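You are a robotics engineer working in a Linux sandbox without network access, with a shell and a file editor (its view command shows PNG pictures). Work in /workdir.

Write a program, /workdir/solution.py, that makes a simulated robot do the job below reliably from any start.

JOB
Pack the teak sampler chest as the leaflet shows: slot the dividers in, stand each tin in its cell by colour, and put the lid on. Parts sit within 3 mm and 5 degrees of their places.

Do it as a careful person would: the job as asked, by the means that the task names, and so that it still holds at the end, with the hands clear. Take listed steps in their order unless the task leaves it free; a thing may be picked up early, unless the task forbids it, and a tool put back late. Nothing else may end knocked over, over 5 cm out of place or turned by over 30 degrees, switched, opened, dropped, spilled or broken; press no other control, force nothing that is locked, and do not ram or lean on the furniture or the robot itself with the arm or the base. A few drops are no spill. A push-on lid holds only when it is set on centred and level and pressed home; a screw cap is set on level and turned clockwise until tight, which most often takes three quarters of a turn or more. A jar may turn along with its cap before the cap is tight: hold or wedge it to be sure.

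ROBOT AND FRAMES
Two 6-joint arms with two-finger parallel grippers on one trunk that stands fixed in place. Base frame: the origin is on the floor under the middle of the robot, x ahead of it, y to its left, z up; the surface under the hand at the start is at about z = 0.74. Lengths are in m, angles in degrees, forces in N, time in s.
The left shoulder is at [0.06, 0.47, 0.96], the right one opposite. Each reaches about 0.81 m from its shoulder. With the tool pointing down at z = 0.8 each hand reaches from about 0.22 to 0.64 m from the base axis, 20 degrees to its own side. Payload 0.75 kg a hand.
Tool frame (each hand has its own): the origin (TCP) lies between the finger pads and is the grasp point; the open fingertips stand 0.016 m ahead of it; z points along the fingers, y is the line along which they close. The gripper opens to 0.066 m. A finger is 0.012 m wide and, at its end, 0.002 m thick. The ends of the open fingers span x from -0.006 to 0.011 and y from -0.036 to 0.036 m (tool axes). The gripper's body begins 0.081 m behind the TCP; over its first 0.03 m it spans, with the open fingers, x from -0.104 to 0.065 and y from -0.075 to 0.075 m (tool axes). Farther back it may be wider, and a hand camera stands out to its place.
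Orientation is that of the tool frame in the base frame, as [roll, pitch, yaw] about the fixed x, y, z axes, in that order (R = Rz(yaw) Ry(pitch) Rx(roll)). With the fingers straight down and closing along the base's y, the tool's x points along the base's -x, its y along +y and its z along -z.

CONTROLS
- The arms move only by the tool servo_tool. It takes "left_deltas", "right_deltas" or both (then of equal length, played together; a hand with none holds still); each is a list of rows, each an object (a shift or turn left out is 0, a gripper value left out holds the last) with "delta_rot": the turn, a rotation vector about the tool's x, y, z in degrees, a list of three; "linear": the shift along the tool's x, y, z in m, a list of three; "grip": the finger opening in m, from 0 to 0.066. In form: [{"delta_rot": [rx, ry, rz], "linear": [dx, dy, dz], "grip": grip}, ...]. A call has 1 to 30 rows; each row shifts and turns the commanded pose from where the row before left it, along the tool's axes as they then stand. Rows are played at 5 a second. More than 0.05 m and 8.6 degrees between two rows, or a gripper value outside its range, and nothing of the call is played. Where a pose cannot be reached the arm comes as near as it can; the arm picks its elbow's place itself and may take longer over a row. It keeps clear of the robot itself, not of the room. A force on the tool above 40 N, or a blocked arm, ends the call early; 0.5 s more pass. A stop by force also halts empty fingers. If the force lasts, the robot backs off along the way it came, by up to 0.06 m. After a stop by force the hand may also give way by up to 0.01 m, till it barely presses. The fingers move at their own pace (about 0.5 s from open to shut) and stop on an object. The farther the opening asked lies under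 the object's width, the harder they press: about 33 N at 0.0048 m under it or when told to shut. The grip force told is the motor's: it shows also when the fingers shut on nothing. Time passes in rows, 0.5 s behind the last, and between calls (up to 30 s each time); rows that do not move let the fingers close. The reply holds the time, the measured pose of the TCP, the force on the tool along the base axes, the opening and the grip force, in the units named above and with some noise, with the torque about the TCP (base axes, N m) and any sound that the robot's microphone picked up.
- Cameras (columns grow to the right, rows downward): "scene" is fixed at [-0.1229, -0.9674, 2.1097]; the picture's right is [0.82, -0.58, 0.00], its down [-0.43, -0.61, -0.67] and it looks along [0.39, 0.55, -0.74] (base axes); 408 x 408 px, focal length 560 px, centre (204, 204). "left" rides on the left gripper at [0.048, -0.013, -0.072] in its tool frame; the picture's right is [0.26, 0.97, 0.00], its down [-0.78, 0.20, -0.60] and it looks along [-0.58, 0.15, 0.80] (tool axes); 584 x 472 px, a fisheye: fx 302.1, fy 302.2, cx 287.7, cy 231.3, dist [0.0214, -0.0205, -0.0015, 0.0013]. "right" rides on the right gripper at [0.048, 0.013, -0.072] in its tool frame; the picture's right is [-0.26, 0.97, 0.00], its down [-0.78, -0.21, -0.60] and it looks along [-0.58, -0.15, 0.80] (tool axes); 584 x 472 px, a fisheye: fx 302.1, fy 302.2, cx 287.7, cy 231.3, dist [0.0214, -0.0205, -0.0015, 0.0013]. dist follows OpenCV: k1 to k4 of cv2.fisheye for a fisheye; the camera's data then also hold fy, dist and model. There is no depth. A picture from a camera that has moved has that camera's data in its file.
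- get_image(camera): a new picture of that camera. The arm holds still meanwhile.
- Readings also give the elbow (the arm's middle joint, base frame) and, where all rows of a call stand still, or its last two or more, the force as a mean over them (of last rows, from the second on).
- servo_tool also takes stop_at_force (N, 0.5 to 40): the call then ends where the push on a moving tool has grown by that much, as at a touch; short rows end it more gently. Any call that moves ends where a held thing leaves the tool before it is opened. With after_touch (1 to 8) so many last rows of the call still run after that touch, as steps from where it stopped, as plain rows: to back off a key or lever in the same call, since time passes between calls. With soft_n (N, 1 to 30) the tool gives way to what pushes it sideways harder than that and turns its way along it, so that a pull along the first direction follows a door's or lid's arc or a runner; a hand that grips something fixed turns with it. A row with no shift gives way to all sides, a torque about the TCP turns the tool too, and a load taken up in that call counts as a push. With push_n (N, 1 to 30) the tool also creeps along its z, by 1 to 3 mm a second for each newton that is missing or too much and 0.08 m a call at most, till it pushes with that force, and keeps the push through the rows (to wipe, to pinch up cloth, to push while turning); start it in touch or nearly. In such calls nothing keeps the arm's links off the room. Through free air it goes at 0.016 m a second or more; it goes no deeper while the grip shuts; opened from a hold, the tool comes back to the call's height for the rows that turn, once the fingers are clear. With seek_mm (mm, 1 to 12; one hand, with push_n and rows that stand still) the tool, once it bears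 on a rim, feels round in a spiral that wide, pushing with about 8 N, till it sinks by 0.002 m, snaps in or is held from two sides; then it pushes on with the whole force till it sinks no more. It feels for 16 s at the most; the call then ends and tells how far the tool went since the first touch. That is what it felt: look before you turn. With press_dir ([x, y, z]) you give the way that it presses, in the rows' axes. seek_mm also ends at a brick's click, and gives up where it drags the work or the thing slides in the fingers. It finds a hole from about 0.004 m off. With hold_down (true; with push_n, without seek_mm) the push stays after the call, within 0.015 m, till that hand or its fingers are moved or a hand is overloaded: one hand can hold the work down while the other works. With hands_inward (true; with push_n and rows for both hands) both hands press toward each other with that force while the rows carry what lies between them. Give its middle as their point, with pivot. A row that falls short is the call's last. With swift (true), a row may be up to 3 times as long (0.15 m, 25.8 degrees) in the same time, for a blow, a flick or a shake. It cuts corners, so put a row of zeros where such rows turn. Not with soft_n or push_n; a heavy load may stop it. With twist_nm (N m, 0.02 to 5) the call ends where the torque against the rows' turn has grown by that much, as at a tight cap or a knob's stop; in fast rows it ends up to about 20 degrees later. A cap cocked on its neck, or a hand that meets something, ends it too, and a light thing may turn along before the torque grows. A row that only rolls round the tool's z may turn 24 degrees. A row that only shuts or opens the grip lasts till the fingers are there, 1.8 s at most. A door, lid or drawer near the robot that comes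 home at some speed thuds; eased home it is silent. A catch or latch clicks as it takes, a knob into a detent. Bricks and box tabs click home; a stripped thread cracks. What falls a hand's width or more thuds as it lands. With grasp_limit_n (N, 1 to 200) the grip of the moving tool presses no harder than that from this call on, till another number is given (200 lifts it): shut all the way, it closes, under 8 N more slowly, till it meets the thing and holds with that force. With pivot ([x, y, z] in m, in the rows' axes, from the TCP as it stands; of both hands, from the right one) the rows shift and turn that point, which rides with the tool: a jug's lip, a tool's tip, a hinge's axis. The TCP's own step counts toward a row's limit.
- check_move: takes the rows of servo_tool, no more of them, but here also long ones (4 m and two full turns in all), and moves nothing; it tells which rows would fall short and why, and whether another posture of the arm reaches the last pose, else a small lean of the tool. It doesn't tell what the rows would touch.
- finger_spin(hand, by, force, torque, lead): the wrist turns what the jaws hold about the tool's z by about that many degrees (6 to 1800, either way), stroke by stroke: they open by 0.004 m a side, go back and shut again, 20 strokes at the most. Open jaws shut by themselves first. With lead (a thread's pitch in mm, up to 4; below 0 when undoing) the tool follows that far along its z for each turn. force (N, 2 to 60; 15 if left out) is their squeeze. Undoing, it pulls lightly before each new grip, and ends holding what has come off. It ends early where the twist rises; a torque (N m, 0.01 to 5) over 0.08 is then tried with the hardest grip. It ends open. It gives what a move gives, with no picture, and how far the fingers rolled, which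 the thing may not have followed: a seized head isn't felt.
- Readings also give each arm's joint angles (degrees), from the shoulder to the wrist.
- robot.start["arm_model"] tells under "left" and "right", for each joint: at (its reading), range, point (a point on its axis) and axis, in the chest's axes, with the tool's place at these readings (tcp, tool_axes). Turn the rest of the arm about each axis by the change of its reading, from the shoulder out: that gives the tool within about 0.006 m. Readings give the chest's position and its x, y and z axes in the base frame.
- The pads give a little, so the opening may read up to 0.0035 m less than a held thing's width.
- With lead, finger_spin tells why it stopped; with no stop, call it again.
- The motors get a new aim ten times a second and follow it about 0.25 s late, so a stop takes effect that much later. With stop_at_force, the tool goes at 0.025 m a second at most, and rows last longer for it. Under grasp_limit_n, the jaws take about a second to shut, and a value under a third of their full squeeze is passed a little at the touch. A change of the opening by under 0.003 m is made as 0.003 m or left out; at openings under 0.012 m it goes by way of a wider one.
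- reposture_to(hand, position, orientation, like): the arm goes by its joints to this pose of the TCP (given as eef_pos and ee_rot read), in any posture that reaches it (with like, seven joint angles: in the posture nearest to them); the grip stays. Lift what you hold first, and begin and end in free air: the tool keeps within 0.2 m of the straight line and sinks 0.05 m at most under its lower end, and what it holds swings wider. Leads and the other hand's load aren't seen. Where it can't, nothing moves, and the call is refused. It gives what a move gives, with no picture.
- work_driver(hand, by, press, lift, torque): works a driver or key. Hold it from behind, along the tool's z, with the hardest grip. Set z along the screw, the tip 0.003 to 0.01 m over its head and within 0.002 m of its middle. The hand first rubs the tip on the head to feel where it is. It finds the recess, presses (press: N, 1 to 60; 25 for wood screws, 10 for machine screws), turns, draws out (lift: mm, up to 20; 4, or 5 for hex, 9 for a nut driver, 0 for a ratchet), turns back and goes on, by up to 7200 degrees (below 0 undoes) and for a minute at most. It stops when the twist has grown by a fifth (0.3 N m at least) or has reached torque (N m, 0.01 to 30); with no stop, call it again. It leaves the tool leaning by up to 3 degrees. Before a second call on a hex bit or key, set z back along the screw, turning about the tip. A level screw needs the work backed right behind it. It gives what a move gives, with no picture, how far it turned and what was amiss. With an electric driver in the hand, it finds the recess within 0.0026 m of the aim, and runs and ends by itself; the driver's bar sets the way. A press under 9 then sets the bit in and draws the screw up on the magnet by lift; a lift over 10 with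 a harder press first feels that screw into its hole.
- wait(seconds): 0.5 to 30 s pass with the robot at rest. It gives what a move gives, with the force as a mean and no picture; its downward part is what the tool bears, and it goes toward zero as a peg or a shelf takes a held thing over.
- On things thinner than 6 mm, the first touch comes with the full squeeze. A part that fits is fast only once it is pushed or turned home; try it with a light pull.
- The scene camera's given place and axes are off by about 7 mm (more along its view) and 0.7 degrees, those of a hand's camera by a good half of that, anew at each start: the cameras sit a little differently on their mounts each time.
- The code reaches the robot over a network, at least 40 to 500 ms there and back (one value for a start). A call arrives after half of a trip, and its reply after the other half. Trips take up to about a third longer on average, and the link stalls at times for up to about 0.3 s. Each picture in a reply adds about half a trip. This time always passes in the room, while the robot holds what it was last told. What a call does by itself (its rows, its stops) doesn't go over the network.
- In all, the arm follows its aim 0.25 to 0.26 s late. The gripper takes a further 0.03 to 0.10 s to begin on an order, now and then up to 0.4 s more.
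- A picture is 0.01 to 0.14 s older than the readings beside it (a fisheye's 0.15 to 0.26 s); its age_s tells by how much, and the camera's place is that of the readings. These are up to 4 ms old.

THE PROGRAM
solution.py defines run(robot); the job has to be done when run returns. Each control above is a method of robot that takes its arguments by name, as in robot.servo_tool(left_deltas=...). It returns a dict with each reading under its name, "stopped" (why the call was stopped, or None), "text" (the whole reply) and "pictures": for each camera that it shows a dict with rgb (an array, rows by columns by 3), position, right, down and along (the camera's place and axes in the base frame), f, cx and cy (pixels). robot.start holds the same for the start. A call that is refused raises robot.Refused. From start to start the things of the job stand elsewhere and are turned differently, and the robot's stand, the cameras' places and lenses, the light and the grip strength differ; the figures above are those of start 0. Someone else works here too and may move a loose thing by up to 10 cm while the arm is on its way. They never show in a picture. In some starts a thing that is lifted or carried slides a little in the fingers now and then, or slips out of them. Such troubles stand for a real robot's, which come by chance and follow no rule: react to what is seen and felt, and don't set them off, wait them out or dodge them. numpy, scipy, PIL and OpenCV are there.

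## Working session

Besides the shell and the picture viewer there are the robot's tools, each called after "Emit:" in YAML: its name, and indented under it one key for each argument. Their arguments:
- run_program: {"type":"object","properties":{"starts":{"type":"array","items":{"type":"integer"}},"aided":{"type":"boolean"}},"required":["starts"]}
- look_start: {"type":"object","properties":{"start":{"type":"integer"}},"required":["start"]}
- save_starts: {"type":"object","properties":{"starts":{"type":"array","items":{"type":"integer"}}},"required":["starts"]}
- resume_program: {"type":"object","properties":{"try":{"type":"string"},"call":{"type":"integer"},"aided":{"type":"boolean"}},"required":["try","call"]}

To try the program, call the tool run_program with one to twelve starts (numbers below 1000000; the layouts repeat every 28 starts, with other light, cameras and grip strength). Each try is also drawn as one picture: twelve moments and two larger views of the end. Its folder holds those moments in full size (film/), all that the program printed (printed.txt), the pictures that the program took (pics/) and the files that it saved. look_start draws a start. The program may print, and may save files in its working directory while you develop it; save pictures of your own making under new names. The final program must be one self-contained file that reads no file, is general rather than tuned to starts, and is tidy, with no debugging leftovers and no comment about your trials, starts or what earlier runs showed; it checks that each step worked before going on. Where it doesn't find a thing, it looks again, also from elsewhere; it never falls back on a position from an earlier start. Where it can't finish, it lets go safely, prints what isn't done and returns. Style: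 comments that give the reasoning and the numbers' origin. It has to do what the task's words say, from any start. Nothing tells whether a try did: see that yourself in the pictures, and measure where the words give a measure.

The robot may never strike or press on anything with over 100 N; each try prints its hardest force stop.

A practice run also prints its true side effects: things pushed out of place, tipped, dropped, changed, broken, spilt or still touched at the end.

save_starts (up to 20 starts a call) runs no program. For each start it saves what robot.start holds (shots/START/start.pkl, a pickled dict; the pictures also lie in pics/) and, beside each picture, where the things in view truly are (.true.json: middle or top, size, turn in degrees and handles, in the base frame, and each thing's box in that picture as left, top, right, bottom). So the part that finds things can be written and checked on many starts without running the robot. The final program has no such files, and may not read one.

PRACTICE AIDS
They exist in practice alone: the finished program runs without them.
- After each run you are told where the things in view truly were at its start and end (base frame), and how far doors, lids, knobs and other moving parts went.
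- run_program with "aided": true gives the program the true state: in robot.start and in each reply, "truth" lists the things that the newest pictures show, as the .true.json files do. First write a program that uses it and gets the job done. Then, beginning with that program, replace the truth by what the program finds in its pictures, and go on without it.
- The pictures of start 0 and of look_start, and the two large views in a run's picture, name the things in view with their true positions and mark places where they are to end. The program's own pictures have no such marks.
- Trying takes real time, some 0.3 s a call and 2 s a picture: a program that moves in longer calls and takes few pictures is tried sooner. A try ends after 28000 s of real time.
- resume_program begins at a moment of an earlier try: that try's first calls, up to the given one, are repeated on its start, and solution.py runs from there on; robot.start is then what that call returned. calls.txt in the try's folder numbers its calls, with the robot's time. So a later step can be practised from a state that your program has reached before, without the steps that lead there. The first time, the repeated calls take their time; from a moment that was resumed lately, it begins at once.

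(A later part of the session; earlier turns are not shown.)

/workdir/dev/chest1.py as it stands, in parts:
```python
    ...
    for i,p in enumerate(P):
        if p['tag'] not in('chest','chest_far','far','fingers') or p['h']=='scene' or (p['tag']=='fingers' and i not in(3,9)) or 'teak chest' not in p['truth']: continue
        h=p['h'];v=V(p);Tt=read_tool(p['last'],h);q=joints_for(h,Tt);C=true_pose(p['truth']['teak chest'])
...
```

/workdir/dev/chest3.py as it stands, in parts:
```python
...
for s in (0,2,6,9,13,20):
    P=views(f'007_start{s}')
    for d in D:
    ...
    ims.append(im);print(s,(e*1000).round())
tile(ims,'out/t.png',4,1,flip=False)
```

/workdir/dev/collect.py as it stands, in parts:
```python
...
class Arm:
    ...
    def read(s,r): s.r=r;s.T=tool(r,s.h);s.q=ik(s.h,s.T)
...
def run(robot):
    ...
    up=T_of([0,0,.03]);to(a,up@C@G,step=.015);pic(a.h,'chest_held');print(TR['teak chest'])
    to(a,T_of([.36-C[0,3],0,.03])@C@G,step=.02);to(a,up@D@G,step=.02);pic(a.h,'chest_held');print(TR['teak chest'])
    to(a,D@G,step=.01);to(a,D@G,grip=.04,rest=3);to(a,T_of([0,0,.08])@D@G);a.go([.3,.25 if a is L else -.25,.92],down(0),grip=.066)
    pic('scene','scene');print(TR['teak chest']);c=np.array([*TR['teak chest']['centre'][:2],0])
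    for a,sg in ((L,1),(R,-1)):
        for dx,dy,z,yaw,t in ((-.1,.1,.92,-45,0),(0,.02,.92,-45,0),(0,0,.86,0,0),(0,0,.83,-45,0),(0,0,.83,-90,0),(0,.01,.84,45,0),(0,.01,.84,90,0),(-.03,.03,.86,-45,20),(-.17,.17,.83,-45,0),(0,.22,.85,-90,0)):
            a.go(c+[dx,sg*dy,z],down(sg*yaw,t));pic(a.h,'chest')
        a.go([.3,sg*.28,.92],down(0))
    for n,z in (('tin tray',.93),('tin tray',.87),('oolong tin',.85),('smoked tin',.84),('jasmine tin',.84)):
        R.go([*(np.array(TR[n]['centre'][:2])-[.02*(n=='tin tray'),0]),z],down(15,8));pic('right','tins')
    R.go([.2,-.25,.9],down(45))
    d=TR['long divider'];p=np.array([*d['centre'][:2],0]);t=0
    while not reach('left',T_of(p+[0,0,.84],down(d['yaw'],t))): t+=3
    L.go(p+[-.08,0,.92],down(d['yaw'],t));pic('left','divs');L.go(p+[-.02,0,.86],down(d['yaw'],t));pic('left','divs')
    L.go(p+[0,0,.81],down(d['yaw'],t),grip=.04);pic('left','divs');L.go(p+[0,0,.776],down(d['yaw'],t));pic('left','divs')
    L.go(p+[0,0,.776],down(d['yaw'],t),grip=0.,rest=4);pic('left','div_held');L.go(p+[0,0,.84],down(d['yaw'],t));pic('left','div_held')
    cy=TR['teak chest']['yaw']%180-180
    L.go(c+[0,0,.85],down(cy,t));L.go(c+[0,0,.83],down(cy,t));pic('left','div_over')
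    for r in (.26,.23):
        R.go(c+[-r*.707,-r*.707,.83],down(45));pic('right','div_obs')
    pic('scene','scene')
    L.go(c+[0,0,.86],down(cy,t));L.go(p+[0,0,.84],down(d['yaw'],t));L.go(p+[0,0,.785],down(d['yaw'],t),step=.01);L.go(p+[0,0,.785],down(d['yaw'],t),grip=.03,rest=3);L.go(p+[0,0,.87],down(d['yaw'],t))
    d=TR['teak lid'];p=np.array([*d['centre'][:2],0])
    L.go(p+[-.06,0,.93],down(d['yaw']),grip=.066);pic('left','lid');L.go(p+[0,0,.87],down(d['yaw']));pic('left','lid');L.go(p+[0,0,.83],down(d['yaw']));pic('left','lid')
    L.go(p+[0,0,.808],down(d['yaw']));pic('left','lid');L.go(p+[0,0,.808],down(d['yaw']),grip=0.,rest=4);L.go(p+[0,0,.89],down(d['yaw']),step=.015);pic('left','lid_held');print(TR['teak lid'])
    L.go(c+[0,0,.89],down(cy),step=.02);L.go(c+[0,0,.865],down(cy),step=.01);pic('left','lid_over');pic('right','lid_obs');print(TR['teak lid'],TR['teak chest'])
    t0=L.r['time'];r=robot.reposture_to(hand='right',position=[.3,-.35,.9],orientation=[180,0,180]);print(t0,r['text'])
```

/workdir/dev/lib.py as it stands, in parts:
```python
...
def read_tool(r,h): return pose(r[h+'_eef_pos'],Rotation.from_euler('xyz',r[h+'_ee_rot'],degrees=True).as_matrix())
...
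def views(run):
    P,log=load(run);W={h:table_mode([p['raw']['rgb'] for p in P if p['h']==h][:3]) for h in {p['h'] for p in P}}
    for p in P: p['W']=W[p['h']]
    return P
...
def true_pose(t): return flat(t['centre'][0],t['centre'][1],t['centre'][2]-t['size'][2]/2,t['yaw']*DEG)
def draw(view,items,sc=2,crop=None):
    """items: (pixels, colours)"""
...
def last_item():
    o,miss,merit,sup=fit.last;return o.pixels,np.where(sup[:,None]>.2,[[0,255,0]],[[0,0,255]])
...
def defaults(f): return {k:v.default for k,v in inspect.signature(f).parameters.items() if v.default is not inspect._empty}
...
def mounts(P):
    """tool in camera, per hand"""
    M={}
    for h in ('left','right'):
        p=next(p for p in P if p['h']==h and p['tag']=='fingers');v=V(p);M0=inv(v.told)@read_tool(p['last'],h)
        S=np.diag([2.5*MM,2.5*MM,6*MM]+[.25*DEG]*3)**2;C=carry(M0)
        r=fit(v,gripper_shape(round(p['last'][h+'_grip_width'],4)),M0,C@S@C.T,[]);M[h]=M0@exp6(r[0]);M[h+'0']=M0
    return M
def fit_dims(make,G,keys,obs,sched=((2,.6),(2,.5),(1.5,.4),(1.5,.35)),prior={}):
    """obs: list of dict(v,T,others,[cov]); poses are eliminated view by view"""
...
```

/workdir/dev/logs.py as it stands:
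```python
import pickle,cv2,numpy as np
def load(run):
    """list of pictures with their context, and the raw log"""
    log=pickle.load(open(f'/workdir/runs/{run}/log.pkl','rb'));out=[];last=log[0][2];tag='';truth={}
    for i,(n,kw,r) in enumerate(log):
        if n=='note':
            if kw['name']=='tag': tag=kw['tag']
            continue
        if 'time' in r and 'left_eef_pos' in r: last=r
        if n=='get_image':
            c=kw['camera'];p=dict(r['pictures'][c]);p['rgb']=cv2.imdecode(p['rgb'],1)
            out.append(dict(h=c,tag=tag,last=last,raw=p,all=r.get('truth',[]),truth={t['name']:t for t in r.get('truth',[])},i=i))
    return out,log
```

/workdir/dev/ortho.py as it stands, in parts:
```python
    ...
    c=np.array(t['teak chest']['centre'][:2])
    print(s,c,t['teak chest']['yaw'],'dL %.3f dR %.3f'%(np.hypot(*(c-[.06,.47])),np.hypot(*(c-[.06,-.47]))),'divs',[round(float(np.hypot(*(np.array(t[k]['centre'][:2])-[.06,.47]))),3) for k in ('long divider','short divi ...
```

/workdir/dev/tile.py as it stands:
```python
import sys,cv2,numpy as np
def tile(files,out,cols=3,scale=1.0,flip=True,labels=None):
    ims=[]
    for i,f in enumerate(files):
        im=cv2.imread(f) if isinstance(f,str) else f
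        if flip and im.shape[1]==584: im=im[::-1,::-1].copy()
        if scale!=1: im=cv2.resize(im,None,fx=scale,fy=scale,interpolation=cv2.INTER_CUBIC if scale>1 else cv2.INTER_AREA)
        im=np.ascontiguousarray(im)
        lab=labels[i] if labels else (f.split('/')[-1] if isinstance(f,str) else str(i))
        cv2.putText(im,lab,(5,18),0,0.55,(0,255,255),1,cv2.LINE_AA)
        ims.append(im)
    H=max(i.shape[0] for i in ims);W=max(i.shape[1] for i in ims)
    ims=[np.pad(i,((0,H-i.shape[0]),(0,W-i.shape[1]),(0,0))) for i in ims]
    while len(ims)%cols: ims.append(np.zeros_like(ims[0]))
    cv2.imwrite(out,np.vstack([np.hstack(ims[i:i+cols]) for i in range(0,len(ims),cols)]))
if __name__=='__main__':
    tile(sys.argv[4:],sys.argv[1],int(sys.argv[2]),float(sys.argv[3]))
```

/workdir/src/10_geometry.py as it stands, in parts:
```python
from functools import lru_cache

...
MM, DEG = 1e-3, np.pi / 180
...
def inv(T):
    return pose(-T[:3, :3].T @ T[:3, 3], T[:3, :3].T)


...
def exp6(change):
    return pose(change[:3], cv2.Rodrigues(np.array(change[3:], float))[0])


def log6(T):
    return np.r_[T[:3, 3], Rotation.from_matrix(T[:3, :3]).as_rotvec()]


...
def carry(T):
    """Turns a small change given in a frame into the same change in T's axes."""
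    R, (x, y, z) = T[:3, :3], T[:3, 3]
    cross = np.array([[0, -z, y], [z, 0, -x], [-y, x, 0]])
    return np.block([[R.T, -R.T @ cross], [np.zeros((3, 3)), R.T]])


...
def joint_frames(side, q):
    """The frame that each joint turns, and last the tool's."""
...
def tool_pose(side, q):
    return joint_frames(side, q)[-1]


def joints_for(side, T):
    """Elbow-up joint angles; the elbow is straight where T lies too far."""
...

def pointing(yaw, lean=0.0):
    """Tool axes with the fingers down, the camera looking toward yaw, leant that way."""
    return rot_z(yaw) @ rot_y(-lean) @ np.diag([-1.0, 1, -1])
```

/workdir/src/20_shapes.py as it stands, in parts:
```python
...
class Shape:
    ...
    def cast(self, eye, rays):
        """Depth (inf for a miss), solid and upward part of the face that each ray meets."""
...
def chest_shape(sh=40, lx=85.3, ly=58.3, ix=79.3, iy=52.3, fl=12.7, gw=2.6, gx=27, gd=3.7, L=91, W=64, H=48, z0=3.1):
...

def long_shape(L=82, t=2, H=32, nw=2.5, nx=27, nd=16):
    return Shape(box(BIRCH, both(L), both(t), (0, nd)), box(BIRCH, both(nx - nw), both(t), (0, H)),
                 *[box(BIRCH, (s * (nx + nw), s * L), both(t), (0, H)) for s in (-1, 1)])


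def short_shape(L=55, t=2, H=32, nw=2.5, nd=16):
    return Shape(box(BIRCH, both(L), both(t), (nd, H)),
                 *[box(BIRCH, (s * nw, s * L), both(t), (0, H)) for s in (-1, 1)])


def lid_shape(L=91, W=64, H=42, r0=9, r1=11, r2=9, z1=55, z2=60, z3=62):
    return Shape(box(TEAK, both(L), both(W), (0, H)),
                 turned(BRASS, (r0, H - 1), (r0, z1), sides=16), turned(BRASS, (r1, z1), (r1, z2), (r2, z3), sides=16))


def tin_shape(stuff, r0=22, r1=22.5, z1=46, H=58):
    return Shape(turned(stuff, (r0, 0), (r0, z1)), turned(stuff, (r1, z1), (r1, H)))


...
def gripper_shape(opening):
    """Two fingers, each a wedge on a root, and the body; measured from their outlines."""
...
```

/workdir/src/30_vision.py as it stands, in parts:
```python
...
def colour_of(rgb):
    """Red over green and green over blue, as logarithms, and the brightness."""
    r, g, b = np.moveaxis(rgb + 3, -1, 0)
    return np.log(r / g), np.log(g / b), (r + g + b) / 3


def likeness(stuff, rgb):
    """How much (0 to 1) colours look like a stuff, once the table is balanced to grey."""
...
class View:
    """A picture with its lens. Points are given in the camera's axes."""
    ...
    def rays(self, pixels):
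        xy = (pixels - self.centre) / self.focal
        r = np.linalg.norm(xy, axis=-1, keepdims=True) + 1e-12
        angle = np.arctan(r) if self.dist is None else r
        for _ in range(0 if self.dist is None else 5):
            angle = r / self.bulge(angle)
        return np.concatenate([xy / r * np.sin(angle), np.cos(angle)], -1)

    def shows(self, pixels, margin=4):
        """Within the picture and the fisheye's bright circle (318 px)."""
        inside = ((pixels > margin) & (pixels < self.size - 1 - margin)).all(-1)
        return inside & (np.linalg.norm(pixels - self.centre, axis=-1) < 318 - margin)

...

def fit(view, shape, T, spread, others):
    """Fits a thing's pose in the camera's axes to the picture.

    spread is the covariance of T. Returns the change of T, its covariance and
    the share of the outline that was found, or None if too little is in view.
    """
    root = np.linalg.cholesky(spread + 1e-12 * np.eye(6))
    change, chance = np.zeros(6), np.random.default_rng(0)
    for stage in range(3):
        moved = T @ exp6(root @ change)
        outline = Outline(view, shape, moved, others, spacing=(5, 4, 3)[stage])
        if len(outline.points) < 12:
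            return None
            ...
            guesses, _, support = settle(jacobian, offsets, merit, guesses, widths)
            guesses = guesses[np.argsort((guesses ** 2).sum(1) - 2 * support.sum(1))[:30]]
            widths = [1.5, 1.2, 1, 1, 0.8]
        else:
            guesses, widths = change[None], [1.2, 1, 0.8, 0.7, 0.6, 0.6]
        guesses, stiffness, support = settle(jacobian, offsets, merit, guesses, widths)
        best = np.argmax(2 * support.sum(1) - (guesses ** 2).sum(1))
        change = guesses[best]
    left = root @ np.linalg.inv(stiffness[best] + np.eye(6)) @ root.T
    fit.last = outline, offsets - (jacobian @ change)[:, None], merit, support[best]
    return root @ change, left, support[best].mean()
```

```bash
cd /workdir; python3 - <<'E'
s=open('src/30_vision.py').read()
i=s.index('    left = root @ np.linalg.inv(stiffness')
s=s[:i]+'''    unroot = np.linalg.inv(root)
    fit.last = outline, offsets - (jacobian @ change)[:, None], merit, support[best]
    border = outline.inner != outline.outer
    return Sighting(T @ exp6(root @ change), unroot.T @ stiffness[best] @ unroot, unroot.T @ change,
                    support[best, border].sum() / (border.sum() + 2), border.sum())
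'''
s=s.replace('''def fit(view''','''Sighting = namedtuple("Sighting", "pose information pull share points")


def fit(view''')
s=s.replace('''    spread is the covariance of T. Returns the change of T, its covariance and
    the share of the outline that was found, or None if too little is in view.''','''    spread is the covariance of T. Gives the pose, the picture's information
    about it with the pull that the prior still balances, and the share of the
    border points that were found; None if too little of the thing is in view.''')
open('src/30_vision.py','w').write(s)
s=open('src/10_geometry.py').read()
s=s.replace('from functools','from collections import namedtuple\nfrom functools')
s=s.replace('''def pointing(''','''def joint_jacobian(side, q):
    """The tool's small change, in its own axes, for each joint's."""
    frames = joint_frames(side, q)
    return np.stack([carry(inv(frame) @ frames[-1])[:, 3 + axis]
                     for frame, axis in zip(frames, (2, 1, 1, 2, 1, 2))], 1)


def pointing(''')
open('src/10_geometry.py','w').write(s)
E
cat > src/40_world.py <<'E'


# ---------------------------------------------------------------------------
# What is known of the world: one Kalman filter over the arms' errors, the
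# cameras' mounts and the things' poses. Seeing a thing that stands level on
# the table thus also calibrates the arm that looks.
# ---------------------------------------------------------------------------

SIDES = ("left", "right")
# Each joint reads off by a constant, and by some play that changes as it moves.
JOINT_OFFSET = np.array([1.6, 0.8, 0.8, 3.2, 2.2, 2.2]) * DEG
JOINT_PLAY = np.array([0.1, 0.1, 0.1, 0.3, 0.25, 0.2]) * DEG


def spread(shift, turn):
    """A covariance from deviations in mm and degrees (one each, or one an axis)."""
    return np.diag(np.r_[np.ones(3) * shift * MM, np.ones(3) * turn * DEG] ** 2)


class World:
    def __init__(self):
        self.value, self.slot, self.parent, self.shape = {}, {}, {}, {}
        self.covariance = np.zeros((0, 0))
        self.joints, self.opening = {}, {}
        for side in SIDES:
            self.put((side, "offset"), np.zeros(6), np.diag(JOINT_OFFSET ** 2))
            self.put((side, "play"), np.zeros(6), np.diag(JOINT_PLAY ** 2))

    def put(self, name, value, covariance, parent=None):
        """Forgets what was known of name and starts it afresh."""
        if name not in self.slot:
            self.slot[name] = slice(len(self.covariance), len(self.covariance) + 6)
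            self.covariance = np.pad(self.covariance, (0, 6))
        at = self.slot[name]
        self.covariance[at] = self.covariance[:, at] = 0
        self.covariance[at, at] = covariance
        self.value[name], self.parent[name] = value, parent

    def loosen(self, name, covariance):
        self.covariance[self.slot[name], self.slot[name]] += covariance

    def arm_read(self, side, joints, opening):
        moved = abs(joints - self.joints.get(side, joints))
        kept = np.exp(-(moved + 0.2 * moved.max()) / (5 * DEG))
        at = self.slot[side, "play"]
        self.covariance[at] *= kept[:, None]
        self.covariance[:, at] *= kept
        self.covariance[at, at] += np.diag((1 - kept ** 2) * JOINT_PLAY ** 2)
        self.value[side, "play"] = self.value[side, "play"] * kept
        self.joints[side], self.opening[side] = joints, opening

    def joint_error(self, side):
        return self.value[side, "offset"] + self.value[side, "play"]

    def frame(self, name):
        """A tool's, camera's or thing's pose in the base frame, and its Jacobian."""
        J = np.zeros((6, len(self.covariance)))
        if name is None:
            return np.eye(4), J
        if name in SIDES:
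            q = self.joints[name] + self.joint_error(name)
            J[:, self.slot[name, "offset"]] = J[:, self.slot[name, "play"]] = joint_jacobian(name, q)
            return tool_pose(name, q), J
        above, J = self.frame(self.parent[name])
        J = carry(self.value[name]) @ J
        J[:, self.slot[name]] += np.eye(6)
        return above @ self.value[name], J

    def where(self, name):
        return self.frame(name)[0]

    def between(self, base, name):
        (A, JA), (B, JB) = self.frame(base), self.frame(name)
        T = inv(A) @ B
        return T, JB - carry(T) @ JA

    def doubt(self, base, name):
        J = self.between(base, name)[1]
        return J @ self.covariance @ J.T

    def absorb(self, base, name, seen, information, pull=np.zeros(6)):
        """Takes in that name was seen at a pose in base's axes (iterated Kalman update)."""
        before, step = dict(self.value), np.zeros(len(self.covariance))
        for _ in range(3):
            T, J = self.between(base, name)
            shared = self.covariance @ J.T
            gain = shared @ np.linalg.inv(np.eye(6) + information @ (J @ shared + spread(0.1, 0.04)))
            step = gain @ (information @ (log6(inv(T) @ seen) + J @ step) + pull)
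            for key, value in before.items():
                part = step[self.slot[key]]
                self.value[key] = value + part if value.ndim == 1 else value @ exp6(part)
        self.covariance -= gain @ information @ shared.T
        self.covariance = (self.covariance + self.covariance.T) / 2

    def scene(self, camera, without=()):
        """The grippers and things as [(shape, pose in the camera's axes), ...]."""
        to_camera = inv(self.where(camera))
        shapes = {side: gripper_shape(round(self.opening[side], 4)) for side in SIDES} | self.shape
        return [(shape, to_camera @ self.where(name)) for name, shape in shapes.items() if name not in without]

    def sight(self, view, name, slack=spread(0.6, 0.3)):
        T = self.between(view.camera, name)[0]
        shape = gripper_shape(round(self.opening[name], 4)) if name in SIDES else self.shape[name]
        return fit(view, shape, T, self.doubt(view.camera, name) + slack, self.scene(view.camera, [name]))
E
cat >> dev/lib.py <<'E'
def V(p): return View((p['h'],'camera') if p['h']!='scene' else 'scene',p['raw'],p['W'])
def feed(w,p):
    for h in SIDES: w.arm_read(h,joints_for(h,read_tool(p['last'],h)),p['last'][h+'_grip_width'])
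def calibrated(P):
    w=World();feed(w,P[1])
    for h in SIDES:
        p=next(p for p in P if p['h']==h and p['tag']=='fingers');feed(w,p);v=V(p)
        w.put(v.camera,inv(read_tool(p['last'],h))@v.told,spread([3,3,6],.25),h);r=w.sight(v,h,0);w.absorb(v.camera,h,*r[:3])
    w.shape['chest']=chest_shape();first=True
    for p in P:
        if p['tag']=='chest':
            if first: w.put('chest',true_pose(p['truth']['teak chest']),spread([.4,.4,.1],[.05,.05,.4]));first=False
            feed(w,p);v=V(p);r=w.sight(v,'chest');w.absorb(v.camera,'chest',*r[:3])
    return w
TIN={'ginger tin':YELLOW,'smoked tin':BLACK,'rosella tin':RED,'oolong tin':BLUE,'jasmine tin':WHITE,'pandan tin':GREEN}
E
cat > dev/parts1.py <<'E'
from lib import *
obs={k:[] for k in ('tin','long','short','lid')};ims=[]
for s in (0,2,6,9,13,20):
    P=views(f'007_start{s}');w=calibrated(P);row=[]
    for i,p in enumerate(P):
        if p['tag'] not in ('tins','divs','lid'): continue
        feed(w,p);v=V(p);names=[];w.shape={}
        for k,t in enumerate(p['all']):
            n=t['name'];kind='tin' if n in TIN else {'long divider':'long','short divider':'short','teak lid':'lid'}.get(n)
            if not kind: continue
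            key=n+str(k*(kind=='short'));w.shape[key]=tin_shape(TIN[n]) if n in TIN else globals()[kind+'_shape']();w.put(key,true_pose(t),spread([1,1,.3],[.3,.3,.1 if n in TIN else .5]));names.append((key,kind))
        it=[]
        for key,kind in names:
            if (kind=='tin')!=(p['tag']=='tins'): continue
            r=w.sight(v,key)
            if r is None: continue
            it.append(last_item());row.append(f'{key[:3]} {r.share:.2f}')
            obs[kind].append(dict(v=v,T=r.pose,others=w.scene(v.camera,[key]),prior=w.doubt(v.camera,key)+spread(.6,.3),key=key,share=r.share))
        row.append('|')
        if s==int(sys.argv[1]): ims.append(draw(v,it,1)[70:])
    print(s,' '.join(row))
tile(ims[:12],'out/t.png',4,.85,flip=False)
if len(sys.argv)>2:
    for kind in ('long','short','lid'):
        f=globals()[kind+'_shape'];G=defaults(f);fit_dims(f,G,list(G),[o for o in obs[kind] if o['share']>.3][::2],sched=((4,1.5),(3,1),(2,.6),(1.5,.4)),prior=dict(L=100))
    for n in ('oolong tin','pandan tin','ginger tin'):
        f=lambda **g:tin_shape(TIN[n],**g);G=defaults(tin_shape);fit_dims(f,G,list(G),[o for o in obs['tin'] if o['key'][:-1]==n],sched=((3,1),(2,.6),(1.5,.4)),prior=dict(H=100))
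E
time python3 dev/parts1.py 2 1
```

```text
0 gin 0.62 smo 0.66 ros 0.41 ool 0.71 jas 0.35 pan 0.52 | gin 0.62 smo 0.67 ros 0.37 ool 0.66 jas 0.03 pan 0.49 | gin 0.53 smo 0.63 ros 0.41 ool 0.55 jas 0.24 pan 0.38 | gin 0.62 smo 0.64 ool 0.19 jas 0.38 pan 0.62 | gin 0.47 smo 0.67 ros 0.69 ool 0.47 jas 0.51 | lon 0.17 sho 0.26 sho 0.38 tea 0.51 | lon 0.20 sho 0.19 sho 0.39 tea 0.47 | lon 0.25 sho 0.24 sho 0.41 tea 0.42 | lon 0.22 sho 0.33 sho 0.37 tea 0.26 | lon 0.02 sho 0.02 sho 0.03 tea 0.16 | lon 0.36 sho 0.31 sho 0.40 tea 0.65 | lon 0.30 sho 0.24 sho 0.33 tea 0.68 | lon 0.12 sho 0.12 tea 0.72 |
2 gin 0.68 smo 0.62 ros 0.61 ool 0.70 jas 0.29 pan 0.52 | gin 0.69 smo 0.57 ros 0.55 ool 0.65 jas 0.17 pan 0.49 | gin 0.62 smo 0.62 ros 0.53 ool 0.52 pan 0.40 | gin 0.72 smo 0.53 ool 0.23 jas 0.25 pan 0.71 | gin 0.60 smo 0.91 ros 0.61 ool 0.36 jas 0.30 pan 0.46 | lon 0.18 sho 0.36 sho 0.57 tea 0.63 | lon 0.23 sho 0.37 sho 0.53 tea 0.59 | lon 0.31 sho 0.33 sho 0.53 tea 0.43 | lon 0.25 sho 0.33 sho 0.47 tea 0.40 | lon 0.31 sho 0.20 sho 0.33 tea 0.64 | lon 0.43 sho 0.21 sho 0.52 tea 0.64 | lon 0.37 sho 0.17 sho 0.12 tea 0.65 | lon 0.37 sho 0.20 tea 0.62 |
6 gin 0.70 smo 0.59 ros 0.56 ool 0.71 jas 0.34 pan 0.52 | gin 0.71 smo 0.64 ros 0.65 ool 0.69 jas 0.21 pan 0.48 | gin 0.56 smo 0.64 ros 0.50 ool 0.51 jas 0.08 pan 0.34 | gin 0.62 smo 0.58 ool 0.14 jas 0.32 pan 0.63 | gin 0.67 ros 0.58 ool 0.33 jas 0.41 | lon 0.24 sho 0.37 sho 0.53 tea 0.64 | lon 0.29 sho 0.35 sho 0.54 tea 0.53 | lon 0.29 sho 0.42 sho 0.48 tea 0.50 | lon 0.24 sho 0.36 sho 0.42 tea 0.44 | lon 0.44 sho 0.36 sho 0.17 tea 0.58 | lon 0.55 sho 0.52 sho 0.20 tea 0.59 | lon 0.55 sho 0.50 sho 0.28 tea 0.59 | lon 0.54 sho 0.50 tea 0.63 |
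9 gin 0.70 smo 0.68 ros 0.48 ool 0.77 jas 0.43 pan 0.74 | gin 0.70 smo 0.67 ros 0.44 ool 0.71 jas 0.02 pan 0.59 | gin 0.54 smo 0.89 ros 0.39 ool 0.51 jas 0.11 pan 0.30 | gin 0.55 smo 0.56 ool 0.17 jas 0.26 pan 0.34 | gin 0.05 ros 0.02 jas 0.03 | lon 0.18 sho 0.28 sho 0.46 tea 0.55 | lon 0.20 sho 0.26 sho 0.47 tea 0.43 | lon 0.14 sho 0.28 sho 0.48 tea 0.33 | lon 0.18 sho 0.35 sho 0.47 tea 0.37 | lon 0.22 sho 0.39 sho 0.29 tea 0.66 | lon 0.34 sho 0.49 sho 0.54 tea 0.57 | lon 0.13 sho 0.33 sho 0.48 tea 0.54 | lon 0.16 sho 0.25 tea 0.61 |
13 gin 0.69 smo 0.66 ros 0.49 ool 0.68 jas 0.51 pan 0.48 | gin 0.65 smo 0.62 ros 0.53 ool 0.65 jas 0.01 pan 0.43 | gin 0.61 smo 0.62 ros 0.53 ool 0.56 jas 0.02 pan 0.39 | gin 0.67 smo 0.65 ool 0.10 jas 0.05 pan 0.69 | gin 0.51 smo 0.60 ros 0.65 ool 0.40 jas 0.56 pan 0.71 | lon 0.28 sho 0.32 sho 0.56 tea 0.49 | lon 0.27 sho 0.35 sho 0.51 tea 0.49 | lon 0.29 sho 0.40 sho 0.51 tea 0.36 | lon 0.31 sho 0.46 sho 0.26 tea 0.60 | lon 0.57 sho 0.42 sho 0.53 tea 0.75 | lon 0.48 sho 0.35 sho 0.40 tea 0.75 | lon 0.27 sho 0.24 sho 0.59 tea 0.78 | lon 0.18 sho 0.21 tea 0.73 |
20 gin 0.69 smo 0.66 ros 0.56 ool 0.69 jas 0.54 pan 0.51 | gin 0.69 smo 0.69 ros 0.51 ool 0.67 jas 0.35 pan 0.51 | gin 0.65 smo 0.72 ros 0.52 ool 0.48 jas 0.26 pan 0.43 | gin 0.62 smo 0.56 ool 0.21 jas 0.47 pan 0.72 | gin 0.62 smo 0.93 ros 0.65 ool 0.36 jas 0.57 | lon 0.15 sho 0.34 sho 0.38 tea 0.51 | lon 0.19 sho 0.30 sho 0.41 tea 0.53 | lon 0.19 sho 0.25 sho 0.32 tea 0.39 | lon 0.19 sho 0.36 sho 0.35 tea 0.24 | lon 0.40 sho 0.39 sho 0.24 tea 0.59 | lon 0.33 sho 0.38 sho 0.41 tea 0.60 | lon 0.30 sho 0.32 sho 0.23 tea 0.67 | lon 0.26 sho 0.20 tea 0.67 |
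{'L': 82.0, 't': 1.98, 'H': 32.36, 'nw': 2.5, 'nx': 26.78, 'nd': 16.35} bias [-0.05  0.  ] 0.226
{'L': 82.0, 't': 1.97, 'H': 32.57, 'nw': 2.51, 'nx': 26.79, 'nd': 16.3} bias [0.03 0.  ] 0.247
{'L': 82.0, 't': 1.98, 'H': 32.65, 'nw': 2.54, 'nx': 26.83, 'nd': 16.27} bias [0.02 0.  ] 0.2
{'L': 82.0, 't': 1.98, 'H': 32.6, 'nw': 2.57, 'nx': 26.88, 'nd': 16.17} bias [0.04 0.  ] 0.174
{'L': 55.0, 't': 2.04, 'H': 31.97, 'nw': 2.71, 'nd': 16.13} bias [-0.06  0.  ] 0.21
{'L': 55.0, 't': 2.05, 'H': 31.9, 'nw': 2.69, 'nd': 16.18} bias [-0.05  0.  ] 0.156
{'L': 55.0, 't': 2.05, 'H': 31.87, 'nw': 2.67, 'nd': 16.02} bias [-0.01  0.  ] 0.128
{'L': 55.0, 't': 2.04, 'H': 31.85, 'nw': 2.67, 'nd': 15.93} bias [0.01 0.  ] 0.11
{'L': 91.0, 'W': 64.06, 'H': 40.86, 'r0': 8.75, 'r1': 10.99, 'r2': 8.31, 'z1': 54.47, 'z2': 59.95, 'z3': 62.02} bias [-0.27  0.  ] 0.267
{'L': 91.0, 'W': 64.06, 'H': 40.66, 'r0': 8.82, 'r1': 11.01, 'r2': 8.84, 'z1': 54.21, 'z2': 59.99, 'z3': 62.42} bias [-0.31  0.  ] 0.209
{'L': 91.0, 'W': 64.04, 'H': 40.5, 'r0': 8.89, 'r1': 11.02, 'r2': 8.86, 'z1': 54.1, 'z2': 59.91, 'z3': 62.63} bias [-0.28  0.  ] 0.201
{'L': 91.0, 'W': 64.02, 'H': 40.37, 'r0': 9.11, 'r1': 11.03, 'r2': 9.19, 'z1': 54.03, 'z2': 59.81, 'z3': 62.53} bias [-0.24  0.  ] 0.194
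{'r0': 21.39, 'r1': 22.67, 'z1': 47.87, 'H': 58.0} bias [-0.32  0.  ] 0.164
{'r0': 21.46, 'r1': 22.72, 'z1': 47.5, 'H': 58.0} bias [-0.35  0.  ] 0.143
{'r0': 21.55, 'r1': 22.73, 'z1': 46.68, 'H': 58.0} bias [-0.33  0.  ] 0.131
{'r0': 21.67, 'r1': 22.49, 'z1': 47.05, 'H': 58.0} bias [-0.1  0. ] 0.229
{'r0': 21.57, 'r1': 22.48, 'z1': 46.61, 'H': 58.0} bias [-0.05  0.  ] 0.151
{'r0': 21.52, 'r1': 22.49, 'z1': 46.14, 'H': 58.0} bias [0. 0.] 0.132
{'r0': 21.55, 'r1': 22.52, 'z1': 46.01, 'H': 58.0} bias [-0.22  0.  ] 0.28
{'r0': 21.39, 'r1': 22.52, 'z1': 45.71, 'H': 58.0} bias [-0.17  0.  ] 0.185
{'r0': 21.29, 'r1': 22.5, 'z1': 45.51, 'H': 58.0} bias [-0.08  0.  ] 0.169
real	0m26.402s
user	0m25.770s
sys	0m0.556s
```

View /workdir/out/t.png

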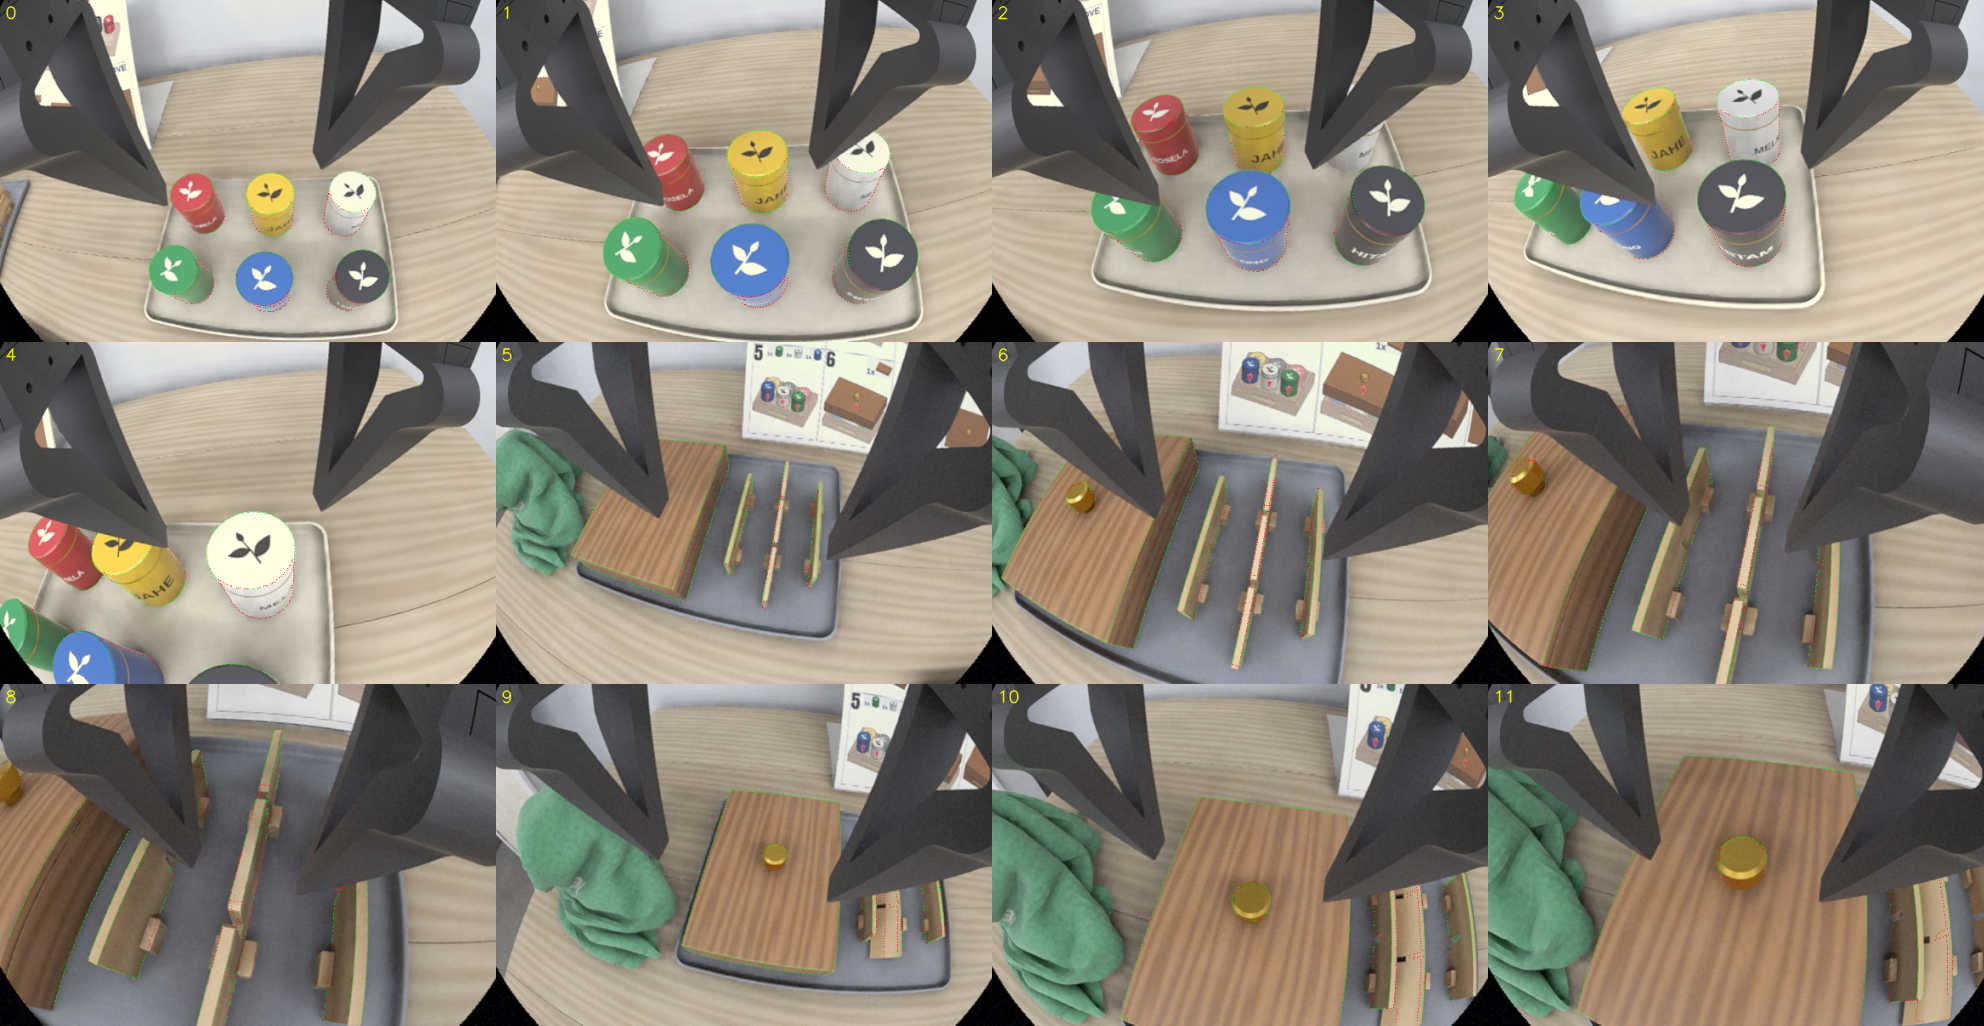

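```bash
cd /workdir; sed -i 's/L=82, t=2, H=32, nw=2.5/L=82, t=2, H=32, nw=2.55/; s/L=55, t=2, H=32, nw=2.5/L=55, t=2, H=32, nw=2.55/; s/H=42, r0=9, r1=11, r2=9, z1=55/H=40, r0=9, r1=11, r2=9, z1=54/; s/r0=22, r1=22.5/r0=21.5, r1=22.5/' src/20_shapes.py
cat > dev/col2.py <<'E'
from lib import *
from collections import defaultdict
C=defaultdict(list);rng=np.random.default_rng(0)
for s in (0,2,6,9,13,20):
    P=views(f'007_start{s}');w=calibrated(P)
    for i,p in enumerate(P):
        if p['tag'] not in ('tins','divs','lid','chest') or (p['tag']=='chest' and i%2): continue
        feed(w,p);v=V(p);w.shape={}
        for k,t in enumerate(p['all']):
            n=t['name'];kind='tin' if n in TIN else {'long divider':'long','short divider':'short','teak lid':'lid','teak chest':'chest'}.get(n)
            if not kind or t['tilt']>5: continue
            key=n+str(k*(kind=='short'));w.shape[key]=tin_shape(TIN[n]) if n in TIN else globals()[kind+'_shape']();w.put(key,true_pose(t),spread([1,1,.3],[.3,.3,.1 if n in TIN else .5]))
        sc=w.scene(v.camera);u=rng.uniform([0,0],[584,472],(9000,2));u=u[v.shows(u)]
        st=np.array([cast(sc,v.rays(u+d))[3] for d in ([0,0],[2,2],[-2,2],[2,-2],[-2,-2])]);ok=(st==st[0]).all(0)
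        col=cv2.blur(v.rgb,(3,3))[u[:,1].astype(int),u[:,0].astype(int)]
        W=w.where(v.camera);r=v.rays(u)@W[:3,:3].T;X=W[:3,3]+r*((.74-W[2,3])/r[:,2])[:,None];on=(r[:,2]<0)&(X[:,0]>.23)&(X[:,0]<.68)&(abs(X[:,1])<.42)
        for k in set(st[0]): C[k].append(col[ok&(st[0]==k)&((k>0)|on)])
C={k:np.vstack(c) for k,c in C.items()};pickle.dump(C,open('out/colours.pkl','wb'))
E
python3 dev/col2.py; cat > dev/col3.py <<'E'
from lib import *
C=pickle.load(open('out/colours.pkl','rb'));names='NOTHING ROBOT TEAK GROOVE BIRCH BRASS YELLOW BLACK RED BLUE WHITE GREEN'.split();ims=[];lab=[]
for k in sorted(C):
    a,b,l=colour_of(C[k]);print(f'{names[k]:8}',len(a),'a',np.percentile(a,[3,25,50,75,97]),'b',np.percentile(b,[3,25,50,75,97]),'l',np.percentile(l,[3,25,50,75,97]).round(),'|',' '.join(f'{names[j][:3]} {likeness(j,C[k]).mean():.2f}' for j in range(1,12) if j not in(3,5) and likeness(j,C[k]).mean()>.02))
    if names[k] in('NOTHING','TEAK','BIRCH','WHITE','BLACK','ROBOT'):
        H=np.histogram2d(b,a,bins=100,range=[[-.5,.5],[-.4,.6]])[0];im=cv2.applyColorMap((255*(H/H.max())**.33).astype('u1'),cv2.COLORMAP_INFERNO);im=cv2.resize(im,None,fx=4,fy=4,interpolation=cv2.INTER_NEAREST);im[::40,::4]=120;im[::4,::40]=120;im[200]=200;im[:,160]=200;ims.append(im);lab.append(names[k])
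tile(ims,'out/t.png',3,1,labels=lab)
E
python3 dev/col3.py
```

```text
NOTHING  277210 a [-0.13 -0.05 -0.    0.01  0.06] b [-0.24 -0.06 -0.01  0.01  0.07] l [ 64. 114. 137. 156. 182.] | ROB 0.07 BIR 0.03 BLA 0.07 WHI 0.12
ROBOT    306863 a [-0.14 -0.1  -0.07 -0.05  0.01] b [-0.24 -0.2  -0.17 -0.13 -0.01] l [ 24.  35.  41.  51. 168.] | ROB 0.90 BLA 0.90 WHI 0.05
TEAK     164964 a [0.16 0.21 0.23 0.25 0.33] b [0.05 0.14 0.17 0.21 0.38] l [ 32.  62.  89. 106. 127.] | TEA 0.99 BIR 0.44
GROOVE   501 a [0.21 0.29 0.32 0.37 0.47] b [0.08 0.26 0.35 0.44 0.61] l [15. 26. 34. 44. 67.] | TEA 0.99 BIR 0.36
BIRCH    15732 a [-0.12  0.05  0.09  0.12  0.14] b [-0.23  0.08  0.14  0.17  0.23] l [ 48.  65.  78. 101. 178.] | ROB 0.10 TEA 0.50 BIR 0.76 BLA 0.10 WHI 0.06
BRASS    2169 a [0.09 0.14 0.2  0.27 0.48] b [0.17 0.4  0.85 0.93 1.72] l [ 49.  65.  78.  87. 153.] | TEA 0.27 BIR 0.21 YEL 0.71
YELLOW   5826 a [-0.03  0.1   0.11  0.13  0.17] b [0.01 0.7  0.86 1.   1.15] l [ 60.  90. 108. 128. 166.] | BIR 0.08 YEL 0.88
BLACK    6991 a [-0.12 -0.1  -0.08 -0.05  0.03] b [-0.28 -0.25 -0.19 -0.1   0.03] l [ 38.  53.  63.  81. 225.] | ROB 0.70 BLA 0.70 WHI 0.13
RED      3959 a [0.01 0.63 0.85 0.96 1.08] b [-0.21 -0.16 -0.09 -0.05  0.19] l [ 50.  64.  77.  98. 182.] | TEA 0.13 RED 0.70
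BLUE     7654 a [-0.63 -0.58 -0.44 -0.24 -0.07] b [-0.8  -0.77 -0.68 -0.5  -0.14] l [ 59.  91. 108. 124. 225.] | ROB 0.04 BLA 0.04 BLU 0.61 WHI 0.21
WHITE    4726 a [-0.11 -0.1  -0.09 -0.08 -0.03] b [-0.19 -0.18 -0.16 -0.13 -0.04] l [ 74. 143. 177. 217. 263.] | ROB 0.03 BLA 0.03 WHI 0.52
GREEN    6635 a [-0.98 -0.84 -0.7  -0.47 -0.13] b [-0.08  0.22  0.32  0.36  0.44] l [ 50.  68.  82. 100. 195.] | GRE 0.76
```

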